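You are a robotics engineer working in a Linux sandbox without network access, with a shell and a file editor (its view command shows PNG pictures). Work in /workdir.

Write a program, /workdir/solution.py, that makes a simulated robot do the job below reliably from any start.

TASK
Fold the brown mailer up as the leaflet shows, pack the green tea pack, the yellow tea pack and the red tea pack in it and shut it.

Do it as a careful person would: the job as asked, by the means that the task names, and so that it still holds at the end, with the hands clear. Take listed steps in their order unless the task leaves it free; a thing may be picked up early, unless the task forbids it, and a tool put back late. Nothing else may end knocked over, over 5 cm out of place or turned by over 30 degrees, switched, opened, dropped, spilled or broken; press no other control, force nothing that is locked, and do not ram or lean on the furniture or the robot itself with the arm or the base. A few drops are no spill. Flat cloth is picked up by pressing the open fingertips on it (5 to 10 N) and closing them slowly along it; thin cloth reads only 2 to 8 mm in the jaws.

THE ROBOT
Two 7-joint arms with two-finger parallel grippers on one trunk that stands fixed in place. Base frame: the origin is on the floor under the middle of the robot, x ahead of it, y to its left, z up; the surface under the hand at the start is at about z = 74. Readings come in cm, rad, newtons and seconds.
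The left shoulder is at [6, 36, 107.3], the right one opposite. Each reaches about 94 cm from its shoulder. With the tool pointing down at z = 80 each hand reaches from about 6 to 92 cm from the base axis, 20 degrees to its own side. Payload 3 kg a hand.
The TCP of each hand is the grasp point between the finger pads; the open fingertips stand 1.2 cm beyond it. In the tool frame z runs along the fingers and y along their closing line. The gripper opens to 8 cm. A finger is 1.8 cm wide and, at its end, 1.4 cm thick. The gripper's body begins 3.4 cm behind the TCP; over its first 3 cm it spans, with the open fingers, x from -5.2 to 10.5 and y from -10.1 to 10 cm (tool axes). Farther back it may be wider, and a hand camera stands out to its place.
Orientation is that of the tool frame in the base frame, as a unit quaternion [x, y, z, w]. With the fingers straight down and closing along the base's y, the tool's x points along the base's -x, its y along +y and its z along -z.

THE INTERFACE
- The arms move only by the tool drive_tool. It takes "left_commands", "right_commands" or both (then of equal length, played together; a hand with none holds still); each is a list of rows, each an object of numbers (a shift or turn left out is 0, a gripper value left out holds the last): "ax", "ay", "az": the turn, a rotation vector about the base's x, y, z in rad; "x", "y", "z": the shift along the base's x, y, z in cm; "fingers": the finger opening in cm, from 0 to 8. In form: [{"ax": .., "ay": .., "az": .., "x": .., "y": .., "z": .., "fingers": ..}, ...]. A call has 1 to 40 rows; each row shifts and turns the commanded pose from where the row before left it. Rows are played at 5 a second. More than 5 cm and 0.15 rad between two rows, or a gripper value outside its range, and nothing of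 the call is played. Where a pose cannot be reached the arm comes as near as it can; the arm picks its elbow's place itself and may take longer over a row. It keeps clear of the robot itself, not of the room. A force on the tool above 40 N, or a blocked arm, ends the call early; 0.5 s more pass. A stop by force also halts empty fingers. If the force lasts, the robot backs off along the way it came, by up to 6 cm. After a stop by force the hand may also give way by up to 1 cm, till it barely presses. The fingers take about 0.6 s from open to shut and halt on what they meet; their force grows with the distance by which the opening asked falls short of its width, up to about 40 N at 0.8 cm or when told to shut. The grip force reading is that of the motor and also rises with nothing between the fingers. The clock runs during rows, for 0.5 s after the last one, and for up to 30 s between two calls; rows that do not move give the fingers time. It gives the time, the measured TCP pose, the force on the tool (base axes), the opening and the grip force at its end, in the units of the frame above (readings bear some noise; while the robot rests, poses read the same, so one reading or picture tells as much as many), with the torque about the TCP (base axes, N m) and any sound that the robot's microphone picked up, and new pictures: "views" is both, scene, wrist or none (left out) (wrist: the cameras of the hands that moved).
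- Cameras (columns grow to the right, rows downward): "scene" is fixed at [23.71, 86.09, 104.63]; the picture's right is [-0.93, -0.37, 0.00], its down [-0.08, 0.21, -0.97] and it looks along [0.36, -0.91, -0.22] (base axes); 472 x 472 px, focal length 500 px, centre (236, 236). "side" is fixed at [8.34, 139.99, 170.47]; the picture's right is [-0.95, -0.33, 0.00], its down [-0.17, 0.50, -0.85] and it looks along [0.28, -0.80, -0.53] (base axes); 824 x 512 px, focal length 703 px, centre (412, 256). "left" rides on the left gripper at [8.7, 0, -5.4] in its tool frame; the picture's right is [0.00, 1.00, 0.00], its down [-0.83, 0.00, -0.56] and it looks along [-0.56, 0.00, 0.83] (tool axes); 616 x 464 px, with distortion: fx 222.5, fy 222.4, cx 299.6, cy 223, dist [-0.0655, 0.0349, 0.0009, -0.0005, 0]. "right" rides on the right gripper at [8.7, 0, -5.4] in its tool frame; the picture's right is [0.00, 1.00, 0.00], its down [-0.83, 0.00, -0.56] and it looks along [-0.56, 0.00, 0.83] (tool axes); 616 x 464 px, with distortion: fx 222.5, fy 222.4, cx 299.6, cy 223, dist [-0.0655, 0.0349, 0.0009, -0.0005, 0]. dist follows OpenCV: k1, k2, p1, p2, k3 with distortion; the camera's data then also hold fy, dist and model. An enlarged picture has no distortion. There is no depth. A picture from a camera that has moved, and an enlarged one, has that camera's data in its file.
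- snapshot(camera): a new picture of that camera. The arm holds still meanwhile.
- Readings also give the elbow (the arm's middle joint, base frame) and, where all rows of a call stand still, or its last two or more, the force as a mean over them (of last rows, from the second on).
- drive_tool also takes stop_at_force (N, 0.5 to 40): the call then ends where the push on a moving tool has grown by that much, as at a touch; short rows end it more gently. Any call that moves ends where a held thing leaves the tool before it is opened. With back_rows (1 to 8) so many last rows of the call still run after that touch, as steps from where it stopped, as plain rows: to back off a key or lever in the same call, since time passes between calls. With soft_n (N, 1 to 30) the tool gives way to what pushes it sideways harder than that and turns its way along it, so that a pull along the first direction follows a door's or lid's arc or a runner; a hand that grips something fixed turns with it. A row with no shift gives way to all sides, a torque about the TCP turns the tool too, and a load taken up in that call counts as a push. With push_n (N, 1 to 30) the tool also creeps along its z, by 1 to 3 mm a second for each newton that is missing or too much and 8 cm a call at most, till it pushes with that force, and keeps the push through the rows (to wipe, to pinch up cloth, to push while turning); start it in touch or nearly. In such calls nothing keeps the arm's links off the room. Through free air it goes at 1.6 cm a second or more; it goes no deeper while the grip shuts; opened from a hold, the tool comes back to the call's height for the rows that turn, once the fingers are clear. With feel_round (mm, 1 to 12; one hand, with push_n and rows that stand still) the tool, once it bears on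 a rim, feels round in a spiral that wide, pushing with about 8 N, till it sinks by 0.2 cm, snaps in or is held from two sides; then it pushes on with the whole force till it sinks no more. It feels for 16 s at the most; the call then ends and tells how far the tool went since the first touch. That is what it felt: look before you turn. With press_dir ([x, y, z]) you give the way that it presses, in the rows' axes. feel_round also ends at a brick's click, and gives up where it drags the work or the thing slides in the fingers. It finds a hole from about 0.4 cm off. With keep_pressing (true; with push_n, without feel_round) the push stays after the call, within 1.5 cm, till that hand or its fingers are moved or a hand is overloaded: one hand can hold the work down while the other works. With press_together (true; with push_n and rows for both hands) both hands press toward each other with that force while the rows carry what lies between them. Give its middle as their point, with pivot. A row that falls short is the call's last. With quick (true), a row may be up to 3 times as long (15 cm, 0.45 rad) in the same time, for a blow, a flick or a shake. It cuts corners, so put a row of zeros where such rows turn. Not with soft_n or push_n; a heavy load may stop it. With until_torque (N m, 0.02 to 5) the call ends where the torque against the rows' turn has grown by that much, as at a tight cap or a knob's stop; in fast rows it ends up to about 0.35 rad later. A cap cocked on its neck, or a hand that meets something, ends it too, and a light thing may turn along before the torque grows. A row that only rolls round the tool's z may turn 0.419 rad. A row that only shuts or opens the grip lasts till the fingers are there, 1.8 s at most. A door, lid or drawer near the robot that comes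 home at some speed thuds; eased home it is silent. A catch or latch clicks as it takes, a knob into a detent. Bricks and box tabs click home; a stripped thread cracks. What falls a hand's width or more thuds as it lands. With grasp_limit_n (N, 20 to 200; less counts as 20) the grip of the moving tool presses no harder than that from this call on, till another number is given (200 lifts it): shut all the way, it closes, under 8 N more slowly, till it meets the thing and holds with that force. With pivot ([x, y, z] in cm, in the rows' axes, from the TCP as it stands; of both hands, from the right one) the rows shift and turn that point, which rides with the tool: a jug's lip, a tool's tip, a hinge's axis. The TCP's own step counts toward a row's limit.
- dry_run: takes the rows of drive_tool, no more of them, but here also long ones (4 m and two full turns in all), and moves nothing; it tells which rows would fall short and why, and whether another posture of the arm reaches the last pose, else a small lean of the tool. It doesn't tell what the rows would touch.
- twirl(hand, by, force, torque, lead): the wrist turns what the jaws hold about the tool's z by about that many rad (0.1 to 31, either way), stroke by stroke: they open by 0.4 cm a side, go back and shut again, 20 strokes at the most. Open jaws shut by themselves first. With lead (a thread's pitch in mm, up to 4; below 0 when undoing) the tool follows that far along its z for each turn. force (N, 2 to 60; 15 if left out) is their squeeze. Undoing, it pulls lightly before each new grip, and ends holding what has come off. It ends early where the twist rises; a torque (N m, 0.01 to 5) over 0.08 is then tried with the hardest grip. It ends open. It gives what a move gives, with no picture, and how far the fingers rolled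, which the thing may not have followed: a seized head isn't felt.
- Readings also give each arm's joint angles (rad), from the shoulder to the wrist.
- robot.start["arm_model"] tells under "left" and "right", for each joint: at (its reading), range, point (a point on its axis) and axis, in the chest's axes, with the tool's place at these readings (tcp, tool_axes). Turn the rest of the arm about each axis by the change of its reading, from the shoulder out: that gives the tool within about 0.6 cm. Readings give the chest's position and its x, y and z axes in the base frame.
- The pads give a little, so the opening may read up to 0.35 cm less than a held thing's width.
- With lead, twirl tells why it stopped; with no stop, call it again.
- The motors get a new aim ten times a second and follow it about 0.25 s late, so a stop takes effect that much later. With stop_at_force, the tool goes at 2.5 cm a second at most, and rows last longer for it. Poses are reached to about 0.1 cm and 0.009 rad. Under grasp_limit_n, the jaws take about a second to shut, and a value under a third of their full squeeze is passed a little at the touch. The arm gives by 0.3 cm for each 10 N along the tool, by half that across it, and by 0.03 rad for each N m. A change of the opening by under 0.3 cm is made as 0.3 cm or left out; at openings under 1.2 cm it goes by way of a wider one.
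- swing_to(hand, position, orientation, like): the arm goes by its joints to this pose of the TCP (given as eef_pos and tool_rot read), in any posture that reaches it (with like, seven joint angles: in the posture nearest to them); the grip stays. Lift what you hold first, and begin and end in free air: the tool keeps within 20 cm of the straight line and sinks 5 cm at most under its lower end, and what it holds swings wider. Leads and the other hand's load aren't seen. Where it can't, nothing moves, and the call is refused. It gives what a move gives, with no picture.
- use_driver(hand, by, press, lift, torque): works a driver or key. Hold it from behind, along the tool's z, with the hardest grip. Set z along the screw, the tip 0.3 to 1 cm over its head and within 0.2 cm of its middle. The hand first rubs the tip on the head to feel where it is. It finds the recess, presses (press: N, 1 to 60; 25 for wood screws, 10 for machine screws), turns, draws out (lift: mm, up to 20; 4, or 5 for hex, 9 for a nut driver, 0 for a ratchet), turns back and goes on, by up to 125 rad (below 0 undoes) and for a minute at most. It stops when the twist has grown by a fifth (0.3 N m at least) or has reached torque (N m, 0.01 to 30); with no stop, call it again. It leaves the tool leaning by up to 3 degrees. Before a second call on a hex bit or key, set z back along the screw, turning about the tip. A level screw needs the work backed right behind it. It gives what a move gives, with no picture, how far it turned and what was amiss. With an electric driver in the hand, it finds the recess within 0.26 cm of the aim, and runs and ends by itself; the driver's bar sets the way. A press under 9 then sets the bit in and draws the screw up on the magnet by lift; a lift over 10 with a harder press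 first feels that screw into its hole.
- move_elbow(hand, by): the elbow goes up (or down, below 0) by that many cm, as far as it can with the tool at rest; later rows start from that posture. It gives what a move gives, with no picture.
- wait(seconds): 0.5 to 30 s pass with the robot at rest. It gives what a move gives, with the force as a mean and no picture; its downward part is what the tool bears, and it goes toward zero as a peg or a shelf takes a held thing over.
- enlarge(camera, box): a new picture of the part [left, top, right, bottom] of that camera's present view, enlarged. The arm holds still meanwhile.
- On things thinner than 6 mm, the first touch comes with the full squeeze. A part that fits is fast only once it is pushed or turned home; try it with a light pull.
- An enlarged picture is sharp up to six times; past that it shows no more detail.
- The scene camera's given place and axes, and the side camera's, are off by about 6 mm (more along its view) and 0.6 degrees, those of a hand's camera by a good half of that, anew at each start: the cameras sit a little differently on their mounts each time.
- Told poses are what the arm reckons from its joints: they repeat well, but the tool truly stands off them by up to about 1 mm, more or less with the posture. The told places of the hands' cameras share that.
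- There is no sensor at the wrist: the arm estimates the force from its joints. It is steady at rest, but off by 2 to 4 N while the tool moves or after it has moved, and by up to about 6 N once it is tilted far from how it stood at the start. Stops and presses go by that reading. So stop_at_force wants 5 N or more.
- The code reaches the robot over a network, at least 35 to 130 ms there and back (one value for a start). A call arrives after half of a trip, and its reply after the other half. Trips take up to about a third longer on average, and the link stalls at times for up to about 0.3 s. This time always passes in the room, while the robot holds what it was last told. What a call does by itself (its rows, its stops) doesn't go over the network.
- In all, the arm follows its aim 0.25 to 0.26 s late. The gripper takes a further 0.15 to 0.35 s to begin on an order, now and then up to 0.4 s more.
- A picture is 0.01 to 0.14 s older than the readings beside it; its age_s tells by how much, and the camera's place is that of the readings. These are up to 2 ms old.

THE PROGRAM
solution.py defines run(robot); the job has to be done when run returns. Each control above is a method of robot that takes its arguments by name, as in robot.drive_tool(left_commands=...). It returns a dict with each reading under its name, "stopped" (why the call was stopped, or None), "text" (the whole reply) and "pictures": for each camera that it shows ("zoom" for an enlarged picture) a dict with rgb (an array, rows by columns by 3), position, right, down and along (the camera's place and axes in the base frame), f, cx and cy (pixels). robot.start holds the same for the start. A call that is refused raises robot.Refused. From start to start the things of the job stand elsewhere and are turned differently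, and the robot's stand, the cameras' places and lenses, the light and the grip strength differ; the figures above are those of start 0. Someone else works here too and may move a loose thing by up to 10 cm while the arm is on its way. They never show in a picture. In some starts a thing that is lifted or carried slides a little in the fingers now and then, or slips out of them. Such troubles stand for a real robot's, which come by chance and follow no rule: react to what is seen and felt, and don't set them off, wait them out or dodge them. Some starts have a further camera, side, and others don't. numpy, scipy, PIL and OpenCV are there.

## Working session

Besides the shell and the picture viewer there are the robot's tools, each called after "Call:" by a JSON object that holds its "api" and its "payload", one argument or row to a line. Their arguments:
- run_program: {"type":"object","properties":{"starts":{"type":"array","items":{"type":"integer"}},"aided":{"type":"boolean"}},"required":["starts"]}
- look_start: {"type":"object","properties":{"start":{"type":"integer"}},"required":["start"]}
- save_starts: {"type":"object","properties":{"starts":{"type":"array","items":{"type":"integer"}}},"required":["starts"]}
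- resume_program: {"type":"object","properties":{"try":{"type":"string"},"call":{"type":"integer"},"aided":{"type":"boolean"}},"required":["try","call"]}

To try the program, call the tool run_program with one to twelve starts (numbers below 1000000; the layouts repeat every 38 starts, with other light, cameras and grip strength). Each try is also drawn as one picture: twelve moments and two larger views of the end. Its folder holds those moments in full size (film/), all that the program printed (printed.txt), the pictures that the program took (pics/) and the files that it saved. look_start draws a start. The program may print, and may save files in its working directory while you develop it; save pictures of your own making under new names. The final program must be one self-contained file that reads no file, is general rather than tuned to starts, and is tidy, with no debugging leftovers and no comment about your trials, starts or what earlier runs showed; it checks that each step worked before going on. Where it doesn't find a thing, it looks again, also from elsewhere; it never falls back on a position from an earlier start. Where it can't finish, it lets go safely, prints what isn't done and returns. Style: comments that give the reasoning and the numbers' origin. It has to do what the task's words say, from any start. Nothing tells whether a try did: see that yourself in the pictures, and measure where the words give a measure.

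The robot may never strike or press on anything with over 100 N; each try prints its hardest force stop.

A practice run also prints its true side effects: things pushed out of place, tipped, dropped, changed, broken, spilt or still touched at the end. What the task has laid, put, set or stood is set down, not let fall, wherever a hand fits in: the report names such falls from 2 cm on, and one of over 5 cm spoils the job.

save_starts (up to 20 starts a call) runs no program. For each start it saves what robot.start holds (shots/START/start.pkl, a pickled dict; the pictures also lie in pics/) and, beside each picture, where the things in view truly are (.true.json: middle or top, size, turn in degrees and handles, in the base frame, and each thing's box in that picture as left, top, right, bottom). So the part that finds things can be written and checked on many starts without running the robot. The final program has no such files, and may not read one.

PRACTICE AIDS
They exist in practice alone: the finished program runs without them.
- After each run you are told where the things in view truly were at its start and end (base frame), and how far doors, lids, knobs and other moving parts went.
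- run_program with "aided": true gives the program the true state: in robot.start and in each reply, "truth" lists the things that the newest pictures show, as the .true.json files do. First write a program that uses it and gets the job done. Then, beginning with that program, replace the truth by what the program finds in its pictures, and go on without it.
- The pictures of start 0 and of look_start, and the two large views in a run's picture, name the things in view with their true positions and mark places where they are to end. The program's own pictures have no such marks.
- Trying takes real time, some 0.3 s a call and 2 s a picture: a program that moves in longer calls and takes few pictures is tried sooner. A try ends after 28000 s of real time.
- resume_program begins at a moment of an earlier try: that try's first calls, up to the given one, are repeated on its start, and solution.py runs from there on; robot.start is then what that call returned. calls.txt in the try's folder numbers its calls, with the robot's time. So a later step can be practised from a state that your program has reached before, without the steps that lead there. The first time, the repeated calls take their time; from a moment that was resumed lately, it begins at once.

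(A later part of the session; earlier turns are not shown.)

```bash
cd /workdir; cat p2.py
```

```text
# ---------------------------------------------------------------- moving

def home(hand):
    """Where a hand waits and turns its wrist: clear of the other, its camera on the whole table."""
    side = 1 if hand == 'left' else -1
    return vec(49, 31 * side, TABLE + 33), tool(vec(-cosd(30), side * sind(30), 0), -12), 8


# Joint angles of either arm at home, worked out from the arm's model: the elbow straight up,
# 19 cm outward and 19 cm inward.
ELBOW_UP = (0.06, -0.23, 0.08, 2.29, -0.06, 1.27, -0.36)
ELBOW_OUT = (-1.6, 0.74, 1.97, 2.24, -0.66, 1.52, 0.17)
ELBOW_IN = (-1.21, -0.7, 1.17, 2.26, 0.51, 1.41, -0.86)


def raised(waypoint, by):
    return (waypoint[0] + by * EZ, *waypoint[1:])


class Arms:
    """Both arms, driven by waypoints (place, rotation, opening); None keeps what is there."""

    def __init__(self, robot):
        self.robot, self.reading = robot, robot.start
        chest, axes = vec(*robot.start['chest position']), vec(*robot.start['chest axes'])
        model = robot.start['arm_model']
        self.shoulder = {h: chest + vec(*model[h]['point'][0]) @ axes for h in HANDS}
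        self.wrist_range = {h: np.degrees(model[h]['range'][6]) for h in HANDS}
        self.aim = {h: self.pose(h) for h in HANDS}
        self.clicks = 0

    def call(self, name, **arguments):
        try:
            reply = getattr(self.robot, name)(**arguments)
        except self.robot.Refused as refusal:
            raise Trouble(f'{name} was refused: {refusal}')
        if 'left_eef_pos' in reply:
            self.reading = reply
            self.clicks += sum(line.count('click') for line in reply['text'].split('\n') if line.startswith('heard'))
        return reply

    def pose(self, hand):
        return vec(*self.reading[hand + '_eef_pos']), Rot.from_quat(self.reading[hand + '_tool_rot'])

    def opening(self, hand):
        return self.reading[hand + '_opening']

    def reach(self, hand, p):
        return np.linalg.norm(np.subtract(p[:2], self.shoulder[hand][:2]))

    def wait(self, seconds):
        self.call('wait', seconds=seconds)

    def rows(self, ways, step, swing):
        """The rows that take the hands through their waypoints in step, and where they end."""
        rows, now = {h: [] for h in ways}, {h: self.aim[h] for h in ways}
        for i in range(max(map(len, ways.values()))):
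            legs = {}
            for h, way in ways.items():
                p, R, opening = (*way[min(i, len(way) - 1)], None)[:3]
                p, R = now[h][0] if p is None else p, now[h][1] if R is None else R
                legs[h] = (p - now[h][0], (R * now[h][1].inv()).as_rotvec(), opening)
                now[h] = (p, R)
            n = max(1, *(int(np.ceil(max(np.linalg.norm(d) / step, np.linalg.norm(r) / swing) - 1e-6))
                         for d, r, _ in legs.values()))
            for h, (d, r, opening) in legs.items():
                row = dict(zip(('x', 'y', 'z', 'ax', 'ay', 'az'), map(float, np.r_[d, r] / n)))
                if opening is not None:
                    row['fingers'] = float(opening)
                rows[h] += [row] * n
        return rows, now

    def go(self, ways, step=3.0, swing=0.13, rest=1, feel=False, **options):
        """Drive {hand: waypoint or list of them} at step cm and swing rad a row.

        A stop is trouble, unless the move is meant to feel for something: then it gives False.
        """
        rows, end = self.rows({h: w if isinstance(w, list) else [w] for h, w in ways.items()}, step, swing)
        rows = {h + '_commands': r + [{'x': 0.0}] * rest for h, r in rows.items()}
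        for i in range(0, len(next(iter(rows.values()))), 40):
            reply = self.call('drive_tool', **{k: r[i:i + 40] for k, r in rows.items()}, **options)
            why = reply['stopped'] or ('out of reach' in reply['text'] and 'a pose was out of reach')
            if why:
                # After a stop the robot counts on from the measured poses of both hands.
                self.aim = {h: self.pose(h) for h in HANDS}
                if feel and reply['stopped']:
                    return False
                raise Trouble(why)
        self.aim.update(end)
        for h in ways:      # a wrist at its stop falls short without a word
            if (self.pose(h)[1] * end[h][1].inv()).magnitude() > 0.12:
                raise Trouble(f'the {h} wrist cannot turn as it should')
        return True

    def grip(self, hand, opening):
        # Only ever with the arm still: jaws that close on yielding card in a move read as a lost load.
        rows = [{'fingers': float(opening)}] * 5
        if self.call('drive_tool', **{hand + '_commands': rows})['stopped']:
            self.aim = {h: self.pose(h) for h in HANDS}
            raise Trouble(self.reading['stopped'])

    def pinch(self, hand, what):
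        self.grip(hand, 0)
        if not 0.12 < self.opening(hand) < 0.9:     # empty jaws read 0, one ply of card 0.26
            raise Trouble(f'the {hand} hand has not got the {what}')

    def lift(self, hands, height):
        ways = {h: (vec(*self.aim[h][0][:2], TABLE + height), None)
                for h in hands if self.aim[h][0][2] < TABLE + height - 0.1}
        if ways:
            self.go(ways)

    def winding(self, hand, p, R):
        """How the tool gets from its aim to this pose with the last joint staying in its range.

        Gives the tilt, the twist about the fingers and that joint's angle in the end. The joint
        has to make up for the shoulder's turn too, and counts the other way in the left arm.
        """
        p0, R0 = self.aim[hand]
        z0, z1 = R0.apply(EZ), R.apply(EZ)
        axis = np.cross(z0, z1)
        tilt = Rot.from_rotvec(axis / max(np.linalg.norm(axis), 1e-9) * np.arctan2(np.linalg.norm(axis), z0 @ z1))
        twist = np.degrees(((tilt * R0).inv() * R).as_rotvec()[2])
        sense = 1 if hand == 'left' else -1
        joint = np.degrees(self.reading[hand + '_joint angles'][6]) \
            - sense * (twist + self.bearing(hand, p) - self.bearing(hand, p0))
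        turns = np.round((joint - self.wrist_range[hand].mean()) / 360)
        return tilt, twist + sense * 360 * turns, joint - 360 * turns

    def bearing(self, hand, p):
        d = p - self.shoulder[hand]
        return np.degrees(np.arctan2(d[1], d[0]))

    def wrist_room(self, hand, way):
        """How far the last joint stays from its stops along these waypoints."""
        joint = np.unwrap([self.winding(hand, *w[:2])[2] for w in way], period=360)
        low, high = self.wrist_range[hand]
        return min(joint.min() - low, high - joint.max())

    def flight(self, hand, waypoint):
        """Waypoints of a straight move through free air, the wrist turning the way it can."""
        p, R, opening = waypoint
        p0, R0 = self.aim[hand]
        tilt, twist, _ = self.winding(hand, p, R)
        return [(p0 + (p - p0) * t, Rot.from_rotvec(tilt.as_rotvec() * t) * R0 * turn(EZ, twist * t), opening)
                for t in steps(0, 1, 1 / 6)[1:]]

    def fly(self, ways):
        self.go({h: self.flight(h, w) for h, w in ways.items()}, step=4.8, swing=0.148)

    def settle(self, hand, posture=ELBOW_UP):
        """At home, put the arm into a known posture; the elbow wanders as the rows add up."""
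        if abs(np.subtract(self.reading[hand + '_joint angles'], posture)).max() > 0.12:
            p, R, _ = home(hand)
            self.call('swing_to', hand=hand, position=p.tolist(), orientation=R.as_quat().tolist(), like=list(posture))
            self.aim[hand] = p, R
```

```bash
cd /workdir; cat p6.py
```

```text
# ---------------------------------------------------------------- walls

def wall_grip(F, angle, up=2.2, opening=None):
    """The left hand's jaws on the left end of the front wall, their pads this far up from its crease."""
    return wall_frame(F, -1, angle).at((-8.05, -WALL_Y - up, HALF), turn(EX, 90) * tool(-EX), (0, 0, 0.3), opening)


def raise_walls(job):
    """Stand the front and the back wall up, and leave both in the left hand's keeping.

    Neither can be overbent far enough to stand alone. The right hand raises each by its ear; the
    left one pinches the front wall so deep that the end of its body lies on the back wall's ear.
    """
    F, front, back = job.F, (1, -1), (1, 1)
    # Both wrists will lean toward the robot. With the elbows up they would pass through the
    # straight position, where two joints have to spin against each other.
    job.settle('left', ELBOW_OUT)
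    job.settle('right', ELBOW_IN)
    job.approach({'right': ear_grip(F, front, 22, back=3.5, opening=5)})
    take_ear(job, 'right', F, front, 22)
    job.go({'right': [ear_grip(F, front, 22, a) for a in steps(0, 66, 5)]})
    job.angles['wall', -1] = 65
    job.hover({'left': wall_grip(F, 65, 9, 2)})
    job.go({'left': wall_grip(F, 65, 9)})
    job.go({'left': wall_grip(F, 65)}, step=1)
    job.pinch('left', 'front wall')
    leave_ear(job, 'right', F, front, 22, 66)
    job.lift(['right'], 14)
    job.go({'left': [wall_grip(F, a) for a in steps(65, 83, 4)]})
    job.angles['wall', -1] = 83

    # The wrist cannot follow the back wall all the way in one grip. Held at 58 degrees it rests at 30.
    ready = ear_grip(F, back, 38, back=3.5, opening=5)
    job.hover({'right': ready})
    job.go({'right': ready})
    take_ear(job, 'right', F, back, 38)
    job.go({'right': [ear_grip(F, back, 38, a) for a in steps(0, 58, 5)]})
    job.wait(4)
    job.go({'right': [ear_grip(F, back, 38, a) for a in steps(58, 30, 5)]})
    job.grip('right', 2.5)
    job.go({'right': ear_grip(F, back, 68, 30)})
    job.pinch('right', 'ear')
    job.go({'right': [ear_grip(F, back, 68, a) for a in steps(30, 92, 4)]})
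    job.angles['wall', 1] = 90

    job.go({'left': wall_grip(F, 95, 2.1)}, swing=0.05, rest=2)
    job.angles['wall', -1] = 92
    leave_ear(job, 'right', F, back, 68, 92)


def roll_side(job, side):
    """Take a side's strip up by its end and roll it over the ears, till the jaws are astride it."""
    hand, F = hand_at(side), job.F
    flap = Flap(F, (side * SIDE_X, -0.5), side, SIDE_LENGTH, opening=6)
    job.hover({hand: flap.ready()})
    job.go({hand: flap.ready()})
    flap.raise_edge(job, hand, 4)
    # The strip bends at all three creases at once; the wrist leans out to keep its body off the end.
    job.go({hand: [flap.under(a, np.interp(a, (20, 45), (11.5, 10.7)), np.interp(a, (20, 40, 70, 90), (-2, 22, 22, 12)))
                   for a in steps(20, 88, 4)]}, step=1)
    # The outer wall now lies against the ears, and the inner one turns about their top edge.
    job.go({hand: [flap.under(a, 4.4, np.interp(a, (90, 150), (12, 0)), (-0.5, 5.95))
                   for a in steps(90, 180, 8)]}, step=1)
    job.go({hand: [F.at((side * X, -0.5, z), tool(-EY)) for X, z in ((9.23, 4.5), (9.49, 3.2), (9.49, 2.6))]}, step=0.5)


def lock_side(job, side):
    """Press the inner wall out against the ears and down, till its two tabs click into the floor's slots."""
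    hand, F = hand_at(side), job.F

    def pad(X, z):
        """The inner finger's pad at X, with the jaws 3 cm apart."""
        return F.at((side * (X + 1.5), -0.5, z), tool(-EY))

    job.grip(hand, 3)
    for out in (10.4, 10.6, 10.8):
        # The wall ends up at X = 9; the two arms give 0.08 cm a newton, so 10.4 is a push of 11 N.
        # The pad's friction then pulls the wall down.
        job.go({hand: pad(7.8, 1.8)}, step=0.3)
        job.go({hand: pad(out, 2.25)}, step=0.15, rest=2)
        job.clicks = 0
        if job.go({hand: pad(out - 0.3, 0.7)}, step=0.12, rest=2, feel=True) and job.clicks < 2:
            job.go({hand: pad(8.8, 0.65)}, step=0.07, rest=2, feel=True)
        job.go({hand: pad(8.5, 2.6)}, step=0.3)
        if job.clicks:
            break
    else:
        raise Trouble(f'the tabs on the {hand} have not clicked home')
    job.grip(hand, 6)
    job.angles.update({(name, side): 90 for name in ('outer', 'top', 'inner')})


def build_box(job):
    raise_walls(job)
    roll_side(job, 1)
    lock_side(job, 1)

    # The right side now keeps both walls up. The right hand holds the box while the left rolls its side.
    def hold(back=0, opening=None):
        return job.F.at((7.2, -WALL_Y, 3.9), tool(EX, 10), (0, 0, back), opening)

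    job.hover({'right': hold(5, 3)})
    job.go({'right': hold(5)})
    job.go({'right': hold()}, step=1)
    job.pinch('right', 'front wall')
    job.go({'left': wall_grip(job.F, 89, 2.1)}, swing=0.05)
    job.grip('left', 3)
    roll_side(job, -1)
    lock_side(job, -1)
    job.grip('right', 3)
    job.angles['wall', -1] = 90


def pack_next(job):
    """Put the next pack in; False if all are in."""
    job.look(['lid'])
    job.packed = [c for c in PACKS if is_packed(job, c)]
    waiting = [c for c in PACKS if c not in job.packed]
    if waiting:
        job.find_pack(waiting[0], job.views)
        put_in(job, waiting[0])
    return bool(waiting)


# ---------------------------------------------------------------- lid

def lid_frame(F, lid):
    """The upright lid tipped forward by this angle."""
    return F.about(LID_HINGE, EX, lid)


def tuck_frame(F, lid, tuck):
    return lid_frame(F, lid).about(LID_HINGE + LID_LENGTH * EZ, EX, tuck)


def on_lid(lid, r):
    """The point of the lid's outer face r short of the ridge between lid and tuck."""
    return lid_frame(ORIGIN, lid)(LID_HINGE + (0, HALF, LID_LENGTH - r))


def on_tuck(lid, tuck, r, off=HALF):
    """The point of the tuck's outer face r beyond that ridge."""
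    return tuck_frame(ORIGIN, lid, tuck)(LID_HINGE + (0, off, LID_LENGTH + r))


def tuck_grip(F, side, lid=0, tuck=0, back=0, opening=None):
    """Jaws on the tuck's end, toward this side of the box and the camera toward the other."""
    return tuck_frame(F, lid, tuck).at(LID_HINGE + (4 * side, 0, LID_LENGTH + 3.9), tool(-side * EX), (0, 0, back), opening)


def take_tuck(job, side):
    hand = hand_at(-side)
    job.approach({hand: tuck_grip(job.F, side, back=4, opening=6)})
    job.go({hand: tuck_grip(job.F, side)}, step=1.5)
    job.pinch(hand, 'tuck')
    return hand


def fold_wing(job, side):
    """Sweep a wing round with a level hand and squeeze it against the lid: from 163 degrees it
    springs back to 96 and so passes inside the wall. The other hand holds the lid meanwhile."""
    hand, F, gap = hand_at(side), job.F, 3.4

    def pad(x, y, opening=None):
        """The tip of the front finger's pad x outward and y back from the wing's crease."""
        return F.at(LID_HINGE + (side * (WING_X + x), y + gap / 2, 6.3), tool(-side * EX, 85, side * EX), TIP, opening)

    def behind(angle, r):
        """The front finger's back against the wing at this angle."""
        return pad(r * cosd(angle) + HALF * sind(angle), FINGER - r * sind(angle) + HALF * cosd(angle))

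    holder = take_tuck(job, side)
    job.go({holder: tuck_grip(F, side, back=-0.1)})     # a little weight on the box, or it slides
    job.fly({hand: pad(14, 3, gap)})
    job.go({hand: pad(3.9, 2.3)})
    job.go({hand: [behind(a, np.interp(a, (0, 40), (3.9, 4.3))) for a in steps(0, 90, 7)]}, step=1)
    job.go({hand: [pad(-1.4, -2.8), pad(-2.9, -2.15)]}, step=0.6)
    job.grip(hand, 1.2)
    job.wait(4)
    job.grip(hand, gap)
    job.go({hand: [pad(-1.4, -2.8), pad(1.5, -2.95)]}, step=0.6)
    job.go({hand: pad(14, -1)})
    job.fly({hand: home(hand)})
    job.grip(holder, 6)
    job.angles['wing', side] = 96


def start_tuck(job):
    """Bend the tuck as far as a pinching wrist can: from 50 degrees it springs back to 25."""
    hand = take_tuck(job, -1)
    pressed = Frame(job.F.p - 0.35 * EZ, job.F.R)       # about 12 N down keep the light box from sliding
    job.go({hand: [tuck_grip(pressed, -1, 0, a) for a in steps(0, 50, 5)]})
    job.wait(3)
    job.go({hand: [tuck_grip(pressed, -1, 0, a) for a in steps(50, 28, 5)]})
    job.grip(hand, 5)
    job.go({hand: tuck_grip(job.F, -1, 0, 28, back=5)})
    job.angles['tuck'] = 25


def crease_tuck(job):
    """Press the tuck on to 98 degrees under the gripper's body; it rests at 55.

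    A push from straight above runs down the upright lid and so cannot shift the box.
    """
    def roof(lid, tuck, lean, up=0):
        """The body on the tuck, the shut fingers half a centimetre in front of its end."""
        card = [on_tuck(lid, tuck, r, off) for r in np.linspace(0, TUCK_LENGTH, 27) for off in (HALF, -HALF)]
        leaning = turn(EX, lean)
        _, y, z = leaning.inv().apply(card + [on_lid(lid, 0)]).T
        tips = z.max() - PALM + up
        # The fingers' backs thicken toward the body.
        front = (y - np.interp(z - tips, (0, 1.5, 4.25), (FINGER, 1.43, 2.48))).min() - 0.5 - 0.4 * up
        return job.F.at(leaning.apply((0, front, tips)), leaning * tool(-EX), TIP, 0)

    job.approach({'left': roof(2, 25, 0, 2.5)})
    job.go({'left': roof(2, 25, 0, 0.3)}, step=0.6)
    job.go({'left': [roof(*x) for x in path((2, 25, 0), (4, 60, 0), (4, 98, 12))]}, step=0.8)
    job.wait(3)
    job.go({'left': [roof(*x) for x in path((4, 98, 12), (3, 50, 0), size=8)]})
    job.angles['tuck'] = 55


def shut_lid(job):
    """Take the ridge between open jaws and carry the tuck inside the front wall.

    The tuck's end clears that wall only from 102 degrees on, and its spring against the wall is what
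    keeps the lid shut, so it is bent to 110 and no more. The front fingertip bends it while the lid
    is still steep and the push goes downward; then the rear one takes over the lid.
    """
    F, gap, rear = job.F, 6.5, 6.6

    def jaws(point, lean, y, opening=None):
        """The point between the fingertips y behind their middle, on this point of the mailer."""
        leaning = turn(EX, lean)
        return F.at(point - y * leaning.apply(EY), leaning * tool(EX), TIP, opening)

    def astride(lid, front):
        """The tuck's angle and the hand's lean with both fingertips touching."""
        tuck = brentq(lambda t: np.linalg.norm(on_lid(lid, rear) - on_tuck(lid, t, front)) - gap, 60, 150)
        _, y, z = on_lid(lid, rear) - on_tuck(lid, tuck, front)
        return tuck, np.degrees(np.arctan2(z, y))

    lid, tuck = job.angles['lid'], job.angles['tuck']
    bent, lean = astride(30, 3.7)
    job.approach({'right': jaws(on_tuck(lid, tuck, 3.7, 2.5), lean, -gap / 2, gap)})
    job.go({'right': jaws(on_tuck(lid, tuck, 3.7), lean, -gap / 2)}, step=0.5)
    job.go({'right': [jaws(on_tuck(*x, 3.7), lean, -gap / 2)
                     for x in path((lid, tuck), (max(lid, 10), 85), (30, bent))]}, step=0.8)
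    # Letting the front fingertip creep up the tuck keeps the rear one loaded, and the box pressed down.
    job.go({'right': [jaws(on_lid(a, rear), astride(a, front)[1], gap / 2)
                     for a, front in path((30, 3.7), (45, 3.2), (60, 2.8), (73, 2.4), size=2)]}, step=0.8)
    lean = astride(73, 2.4)[1]
    job.go({'right': jaws(on_lid(74, rear), lean, 4, 8)}, step=0.25, rest=3)
    job.go({'right': [jaws(on_lid(a, rear), lean * (90 - a) / 16, 4) for a in steps(74, 93, 2)]})
    job.wait(5)
    job.lift(['right'], 14)
    job.angles.update(lid=90, tuck=90)


def close_next(job):
    """The next step toward the shut mailer; False once it is shut."""
    job.park()
    job.views = [job.view(h) for h in HANDS]
    if job.angles['lid'] > 80:
        job.measure('lid', range(20, 96, 2))
    job.locate(job.views, ['lid'])
    if job.angles['lid'] > 84:
        return False
    flat = [side for side in (1, -1) if job.measure(('wing', side), range(0, 125, 4)) < 80]
    tuck = job.measure('tuck', range(0, 95, 3))
    if flat:
        fold_wing(job, flat[0])
    elif tuck < 15:
        start_tuck(job)
    elif tuck < 42:
        crease_tuck(job)
    else:
        shut_lid(job)
    return True


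# ---------------------------------------------------------------- the job

def let_go(job):
    """Free both hands without dropping or dragging anything, and take them home."""
    if job.load and job.opening(job.load[0]) > 2:
        hand, trail = job.load
        here = min(range(len(trail)), key=lambda i: np.linalg.norm(trail[i][0] - job.aim[hand][0]))
        job.go({hand: trail[max(here, 1):0:-1]})
        lower(job, hand, trail[0])
        release(job, hand)
    job.load = None
    for hand in HANDS:
        if job.opening(hand) < 3:
            job.grip(hand, job.opening(hand) + 1.5)
    job.park()


def persist(job, step, times):
    """Repeat a step till it says that nothing is left; after trouble it starts from a new look."""
    trouble = None
    for _ in range(times):
        try:
            if not step(job):
                return
        except Trouble as error:
            trouble = error
            print(f'{error}; trying again')
            let_go(job)
    raise trouble or Trouble('it does not come out as it should')


STAGES = (('finding the blank', Job.survey, 3), ('laying the blank out', lay_out, 24), ('folding the walls', build_box, 1),
          ('packing the tea', pack_next, 10), ('shutting the lid', close_next, 14))


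def run(robot):
    job = Job(robot)
    for i, (_, step, times) in enumerate(STAGES):
        try:
            persist(job, step, times)
        except Trouble as error:
            print(f'Stopped because {error}. Not done:', ', '.join(stage[0] for stage in STAGES[i:]))
            return
    print('The mailer is folded, packed and shut.')
```

```bash
cd /workdir; cat p3.py p4.py
```

```text
# ---------------------------------------------------------------- seeing

class Camera:
    """What is learnt about a hand camera: the bare table's tone, and how it sits off its told place."""

    def __init__(self):
        self.table_tone = None
        self.mount = np.zeros(6)


class View:
    """One picture of a hand camera, freed of its distortion."""

    def __init__(self, picture, camera, hand_frame, opening):
        self.camera = camera
        self.p = vec(*picture['position'])
        self.axes = np.c_[picture['right'], picture['down'], picture['along']]
        self.f = vec(picture['f'], picture['fy'])
        self.c = vec(picture['cx'], picture['cy']) - 0.5    # counted from the first pixel's middle
        lens = vec((self.f[0], 0, self.c[0]), (0, self.f[1], self.c[1]), (0, 0, 1)), vec(*picture['dist'])
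        rgb = cv2.GaussianBlur(cv2.undistort(picture['rgb'], *lens).astype('f4'), (0, 0), 0.8)
        # Ratios of the channels tell the colour whatever the light; the 4 tames the grain in the dark.
        r, g, b = np.moveaxis(np.log(rgb + 4), 2, 0)
        self.tone = np.dstack([r - b, r - g, g])
        self.masks = {}
        # The picture's lower part shows the gripper itself, here as boxes a little too large.
        own = [vec(*product((-6, 2.4), (-11, 11), (-3.5, -8)))]
        own += [vec(*[(x * wide, s * (opening / 2 + y), z) for x in (-1, 1)
                      for wide, back, z in ((1.2, 1.8, 1.5), (1.6, 3.3, -3.4)) for y in (-0.3, back)])
                for s in (-1, 1)]
        self.free = cv2.erode(cv2.undistort(np.ones(r.shape, 'u1'), *lens), np.ones((5, 5)), borderValue=0)
        self.free[self.render(hand_frame, [(ORIGIN, corners) for corners in own]) > 0] = 0

    def inside(self, points, mount=None):
        """Points of the base frame in the camera's own."""
        mount = self.camera.mount if mount is None else mount
        return ((points - self.p) @ self.axes - mount[:3]) @ Rot.from_rotvec(mount[3:]).as_matrix()

    def project(self, points, mount=None):
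        q = self.inside(points, mount)
        return q[..., :2] / np.maximum(q[..., 2:], 0.5) * self.f + self.c

    def sample(self, image, pixels, unseen=0.0):
        """The image at these pixels; unseen where they are off the picture or on the gripper."""
        u, v = np.moveaxis(np.rint(pixels).astype(int), -1, 0)
        seen = (u >= 0) & (u < image.shape[1]) & (v >= 0) & (v < image.shape[0])
        u, v = u * seen, v * seen
        return np.where(seen & (self.free[v, u] > 0), image[v, u], unseen)

    def learn_table_tone(self):
        """Most of the middle of the table is bare, and nothing on it is both as bright and as grey."""
        pixels = self.project(ground(np.arange(52, 76), np.arange(-50, 51))).reshape(-1, 2)
        tone = np.stack([self.sample(self.tone[..., i], pixels, np.nan) for i in range(3)], 1)
        tone = tone[tone[:, 2] > np.nanpercentile(tone[:, 2], 80) - 0.3]
        self.camera.table_tone = np.median(tone[tone[:, 0] < np.percentile(tone[:, 0], 25) + 0.1], 0)

    def mask(self, colour):
        """1 where the picture has this colour, with soft edges.

        Against the table, log(red/blue) and log(red/green) are 0.30 and 0.14 on the card (up to
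        twice that inside the box), 1.2 and 0.16 on yellow, 0.8 and 0.8 on red, -0.25 and -0.55
        on green. The limits lie about half way, so that edges stay where they are.
        """
        if colour not in self.masks:
            a, b, light = np.moveaxis(self.tone - self.camera.table_tone, 2, 0)
            found = {'table': (a > -0.1) & (a < 0.16) & (abs(b) < 0.08) & (abs(light + 0.1) < 0.45),
                     'brown': (a > 0.16) & (a < 0.8) & (b > 0.05) & (b > 0.25 * a) & (b < 0.4),
                     'yellow': (a > 0.6) & (b < 0.25 * a),
                     'red': (b > 0.38) & (b > 0.65 * a),
                     'green': (b < -0.25) & (b < 1.2 * a)}[colour]
            found = cv2.medianBlur(found.astype('u1'), 3) * self.free
            if colour in PACKS:     # one convex patch, with the print on it filled in
                joined = cv2.morphologyEx(found, cv2.MORPH_CLOSE, np.ones((5, 5)))
                patches = cv2.findContours(joined, cv2.RETR_EXTERNAL, cv2.CHAIN_APPROX_SIMPLE)[0]
                found = np.zeros_like(found)
                for patch in sorted(patches, key=cv2.contourArea)[-1:]:
                    if cv2.contourArea(patch) > 30:
                        cv2.fillConvexPoly(found, cv2.convexHull(patch), 1)
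            self.masks[colour] = cv2.GaussianBlur(found.astype('f4'), (0, 0), 0.8)
        return self.masks[colour]

    def hull(self, F, panel):
        """A slab's corners that bound its picture, in order, and their pixels; cut off 1 cm from the lens."""
        G, corners = panel
        depth = self.inside(F(G(corners)))[:, 2] - 1
        i, j = np.nonzero((depth > 0)[:, None] & (depth <= 0))
        cut = corners[i] + (corners[j] - corners[i]) * (depth[i] / (depth[i] - depth[j]))[:, None]
        corners = np.r_[corners[depth > 0], cut]
        if not len(corners):
            return corners, corners[:, :2]
        pixels = self.project(F(G(corners)))
        order = cv2.convexHull(pixels.astype('f4'), returnPoints=False)[:, 0]
        return corners[order], pixels[order]

    def render(self, F, panels):
        image = np.zeros(self.tone.shape[:2], 'u1')
        for panel in panels:
            pixels = self.hull(F, panel)[1]
            if len(pixels):
                cv2.fillConvexPoly(image, np.rint(pixels * 16).astype('i4'), 1, shift=4)
        return image

    def edges(self, F, panels, colour, reach):
        """Points on the model's outline, and where within reach of each the colour really ends.

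        Gives for those that found an edge: their panel, their place in it, the edge's pixel and
        the outward normal in cm a pixel; then the number of points that were in sight.
        """
        index, points, normals = [], [], []
        for k, panel in enumerate(panels):
            corners, pixels = self.hull(F, panel)
            for a, b, d in zip(corners, np.roll(corners, -1, 0), np.roll(pixels, -1, 0) - pixels):
                if np.linalg.norm(d) > 3:
                    for t in steps(0, 1, 0.4 / np.linalg.norm(b - a))[1:-1]:
                        index.append(k)
                        points.append(a + (b - a) * t)
                        normals.append(unit((d[1], -d[0])))
        index, points, normals = np.array(index, int), np.reshape(points, (-1, 3)), np.reshape(normals, (-1, 2))
        placed = place(F, panels, index, points)
        pixels, scale = self.project(placed), self.f[0] / self.inside(placed)[:, 2:]
        # Not on the outline are edges with more of the model beyond them, and the slits between panels.
        model = self.render(F, panels)
        keep = np.all([self.sample(model, pixels + normals * np.maximum(d * scale, 2), 1) == 0
                       for d in (0.2, 0.5, 0.8)] + [self.sample(self.free, pixels - 4 * normals) > 0], 0)
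        index, points, pixels, normals, scale = (x[keep] for x in (index, points, pixels, normals, scale))
        offsets = np.linspace(-reach, reach, 41)
        line = pixels[:, None] + offsets[:, None] * (normals * scale)[:, None]
        level = map_coordinates(self.mask(colour), [line[..., 1], line[..., 0]], order=1, mode='nearest') - 0.5
        ends = (level[:, :-1] > 0) & (level[:, 1:] <= 0)
        rows, k = np.arange(len(index)), np.where(ends, abs(offsets[:-1]), np.inf).argmin(1)
        share = level[rows, k] / np.maximum(level[rows, k] - level[rows, k + 1], 1e-6)
        edge = line[rows, k] + share[:, None] * (line[rows, k + 1] - line[rows, k])
        return (*(x[ends[rows, k]] for x in (index, points, edge, normals / scale)), len(index))


def ground(xs, ys, height=0):
    """A grid of points on the table."""
    return np.stack(np.broadcast_arrays(vec(*xs)[:, None], vec(*ys), TABLE + height), -1)


def place(F, panels, index, points):
    """Points given in the frames of their panels, in the base frame."""
    R, p = vec(*[G.R.as_matrix() for G, _ in panels]), vec(*[G.p for G, _ in panels])
    return (np.einsum('nij,nj->ni', R[index], points) + p[index]) @ F.R.as_matrix().T + F.p


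def candidates(views, panels, colour, xs, ys, yaws):
    """Poses on a grid at which most of the model falls on its colour: the best of some turns, best first."""
    points = np.vstack([G(share * V + (1 - share) * V.mean(0))[::2] for G, V in panels for share in (0.85, 0.4)])
    grid = ground(xs, ys).reshape(-1, 1, 3)

    def cover(yaw):
        seen = [v.sample(v.mask(colour), v.project(grid + turn(EZ, yaw).apply(points)), np.nan) for v in views]
        return np.nan_to_num(np.fmax.reduce(seen), nan=0.7).mean(1)

    score = vec(*map(cover, yaws))
    best = score.max(1)
    peaks = [i for i in np.argsort(-best) if best[i] >= max(best[i - 1], best[(i + 1) % len(best)])]
    return [Frame.flat(*grid[score[i].argmax(), 0, :2], yaws[i]) for i in peaks[:5]]


def fit(views, model, angles, colour, F, loose=(), cameras=()):
    """Slide and turn a model on the table till its outline lies on the colour's edges.

    The loose angles and the mounts of the cameras are fitted along. Gives the frame, the
    angles and the share of the outline that was found within 0.25 cm.
    """
    first = np.r_[F.p[:2], F.yaw, [angles.get(k, 0) for k in loose], [m for c in cameras for m in c.mount]]
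    # What keeps values in place that the pictures say little about: an edge point is good to
    # 0.1 cm, a mount to 0.3 cm and 0.006 rad by the robot's description.
    spread = np.r_[3, 3, 10, [10] * len(loose), ([0.3] * 3 + [0.006] * 3) * len(cameras)]
    expected = np.r_[first[:3 + len(loose)], np.zeros(6 * len(cameras))]
    rigid = model(angles)

    def unpack(x):
        bent = {**angles, **dict(zip(loose, x[3:]))}
        mounts = dict(zip(cameras, x[3 + len(loose):].reshape(-1, 6)))
        return Frame.flat(*x[:3]), bent, model(bent) if loose else rigid, mounts

    def misses(x, edges):
        G, _, panels, mounts = unpack(x)
        return np.concatenate([((v.project(place(G, panels, index, points), mounts.get(v.camera)) - edge) * normals).sum(1)
                               for v, (index, points, edge, normals, _) in zip(views, edges)])

    x = first
    for reach in (2.0, 1.2, 0.6, 0.5):
        F, _, panels, _ = unpack(x)
        edges = [v.edges(F, panels, colour, reach) for v in views]
        x = least_squares(lambda x: np.r_[misses(x, edges), 0.1 * (x - expected) / spread], x,
                          loss='cauchy', f_scale=reach / 4, x_scale=spread, max_nfev=12).x
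        F, angles_now, _, mounts = unpack(x)
        for camera, mount in mounts.items():
            camera.mount = mount
    return F, angles_now, (abs(misses(x, edges)) < 0.25).sum() / max(20, sum(e[-1] for e in edges))


class Job(Arms):
    """The arms together with what their cameras have found out."""

    def __init__(self, robot):
        super().__init__(robot)
        self.cameras = {h: Camera() for h in HANDS}
        self.F = None           # the mailer's frame
        self.angles = {}        # its creases
        self.packs = {}         # colour: (frame, sizes)
        self.table = None       # near edge, leaflet's foot, right edge, left edge
        self.packed = []        # the colours that are in the mailer
        self.load = None        # the hand that carries a pack, and the way it has come
        self.views = []         # the newest pictures from the hands' homes

    def view(self, hand):
        picture = self.call('snapshot', camera=hand)['pictures'][hand]
        view = View(picture, self.cameras[hand], Frame(*self.pose(hand)), self.opening(hand))
        if view.camera.table_tone is None:
            view.learn_table_tone()
        return view

    def ceiling(self):
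        """The TCP's height at which the fingers pass over the mailer as it stands."""
        return 4 + max(6, *(G(V)[:, 2].max() for G, V in mailer(self.angles)))

    def park(self, hands=HANDS):
        hands = [h for h in hands if np.linalg.norm(self.aim[h][0] - home(h)[0]) > 0.5
                 or (self.aim[h][1] * home(h)[1].inv()).magnitude() > 0.05]
        if hands:
            self.lift(hands, self.ceiling())
            # Hands that are near each other part before they turn, and one that stood aside comes last.
            inner = [h for h in hands if abs(self.aim[h][0][1]) < abs(home(h)[0][1])] or hands
            self.go({h: (self.aim[h][0] + 0.6 * (home(h)[0] - self.aim[h][0]), None) for h in inner}, step=4.8)
            self.fly({h: home(h) for h in hands})
            for h in hands:
                self.settle(h)

    def hover(self, ways):
        """Bring the hands over these waypoints; wrists that have far to turn do so at home."""
        tops = {h: raised(w, max(0, TABLE + self.ceiling() - w[0][2])) for h, w in ways.items()}
        turning = [h for h in ways if abs(self.winding(h, *tops[h][:2])[1]) > 25]
        self.lift(ways, self.ceiling())
        if turning:
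            self.park(turning)
            self.fly({h: (home(h)[0], *tops[h][1:]) for h in turning})
        self.fly(tops)

    def approach(self, ways):
        """Go to waypoints by the mailer, making sure on the way that nobody has moved it."""
        self.hover(ways)
        self.confirm(ways)
        self.go(ways)
        self.confirm(ways)

    def confirm(self, hands):
        views = [self.view(h) for h in hands]
        model = [v.render(self.F, mailer(self.angles)) * v.free > 0 for v in views]
        found = sum((v.mask(c) > 0.5)[m].sum() for v, m in zip(views, model) for c in ('brown', *PACKS))
        self.share = found / max(1, sum(m.sum() for m in model))
        if self.share < 0.8:
            raise Trouble('the mailer is not where it was')

    def locate(self, views, loose=(), cameras=()):
        """Find the mailer where it was, or else anywhere on the middle of the table."""
        tries = [fit(views, mailer, self.angles, 'brown', self.F, loose)] if self.F else []
        if not tries or tries[0][2] < 0.6:
            starts = candidates(views, mailer(self.angles), 'brown',
                                np.arange(34, 82, 2), np.arange(-30, 31, 2), np.arange(0, 360, 5))
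            tries += [fit(views, mailer, self.angles, 'brown', F, loose) for F in starts]
        F, angles, self.share = max(tries, key=lambda t: t[2])
        if cameras:
            F, angles, self.share = fit(views, mailer, angles, 'brown', F, loose, cameras)
        if self.share < 0.45:
            raise Trouble('the mailer is not to be seen as it should be')
        self.F, self.angles = F, angles

    def measure(self, crease, choices):
        """Take for a crease the angle that explains the newest pictures best."""
        def wrong(angle):
            panels = mailer({**self.angles, crease: angle})
            return sum((abs(v.render(self.F, panels) - v.mask('brown')) * v.free).sum() for v in self.views)

        self.angles[crease] = min(choices, key=wrong)
        return self.angles[crease]

    def look(self, loose=(), cameras=()):
        """Take the hands home and find the mailer from there."""
        self.park()
        self.views = [self.view(h) for h in HANDS]
        self.locate(self.views, loose, cameras)

    def survey(self):
        """Find the mailer and the table, and how the cameras really sit.

        Their told places would put the blank off by half a centimetre. That error turns with the
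        hand, so pictures of the blank from three sides give it away.
        """
        self.F, cameras = None, list(self.cameras.values())
        self.look(cameras=cameras)
        views, middle = list(self.views), self.F(BLANK_MIDDLE)
        middle = vec(np.clip(middle[0], 48, 60), np.clip(middle[1], -8, 8), TABLE)
        for bearing, height in ((100, 24), (55, 30)):
            outward = {'left': vec(cosd(bearing), sind(bearing), 0), 'right': vec(cosd(bearing), -sind(bearing), 0)}
            self.fly({h: (middle + 19 * d + height * EZ, tool(d), 8) for h, d in outward.items()})
            views += [self.view(h) for h in HANDS]
        self.locate(views, cameras=cameras)
        if self.share < 0.75:
            raise Trouble('the pictures of the blank do not agree')
        self.find_table()

    def find_table(self):
        xs, ys = np.arange(22, 112), np.arange(-80, 81)
        grid = ground(xs, ys)
        bare, brown = (np.max([v.sample(v.mask(c), v.project(grid)) for v in self.views], 0) > 0.5
                       for c in ('table', 'brown'))
        near = np.argmax(bare[:, abs(ys) < 50].mean(1) > 0.3)
        across = bare[near + 3:near + 45].mean(0) > 0.3
        right, left = (s * min(abs(ys[(s * ys > 45) & ~across]), default=80) for s in (-1, 1))
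        # The leaflet's paper looks like the table, but its lowest drawings are brown. They are seen
        # about 3 cm behind its foot.
        blank = np.max([v.sample(cv2.dilate(v.render(self.F, mailer(self.angles)), np.ones((7, 7))), v.project(grid))
                        for v in self.views], 0) > 0
        drawings = cv2.erode((brown & ~blank).astype('u1'), np.ones((3, 3)))[:, abs(ys) < 35].any(1)
        far = min(xs[drawings & (xs > xs[near] + 30)] - 4, default=None)
        if far is None:
            raise Trouble('the leaflet is not to be seen')
        self.table = (xs[near], far, right, left)

    def find_pack(self, colour, views, lying=None):
        """Fit a pack on the table, on whichever face it lies."""
        view = max(views, key=lambda v: v.mask(colour).sum())
        rows, columns = np.nonzero(view.mask(colour) > 0.5)
        if not len(rows):
            raise Trouble(f'the {colour} pack is not to be seen')
        ray = view.axes @ np.r_[(vec(columns.mean(), rows.mean()) - view.c) / view.f, 1]
        x, y, _ = view.p + ray * (TABLE + 1.5 - view.p[2]) / ray[2]
        wide, long, high = PACK_SIZE
        tries = []
        for sizes in [lying] if lying else [dict(zip('xyz', s)) for s in (PACK_SIZE, (high, long, wide), (wide, high, long))]:
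            for yaw in (0, 45, 90, 135):
                tries.append(fit([view], block, sizes, colour, Frame.flat(x, y, yaw)))
        F, sizes, self.share = max(tries, key=lambda t: t[2] + 0.1 * (t[1]['z'] == high))
        if self.share < 0.6:
            raise Trouble(f'the {colour} pack is not to be seen clearly')
        self.packs[colour] = F, sizes
        return F
```

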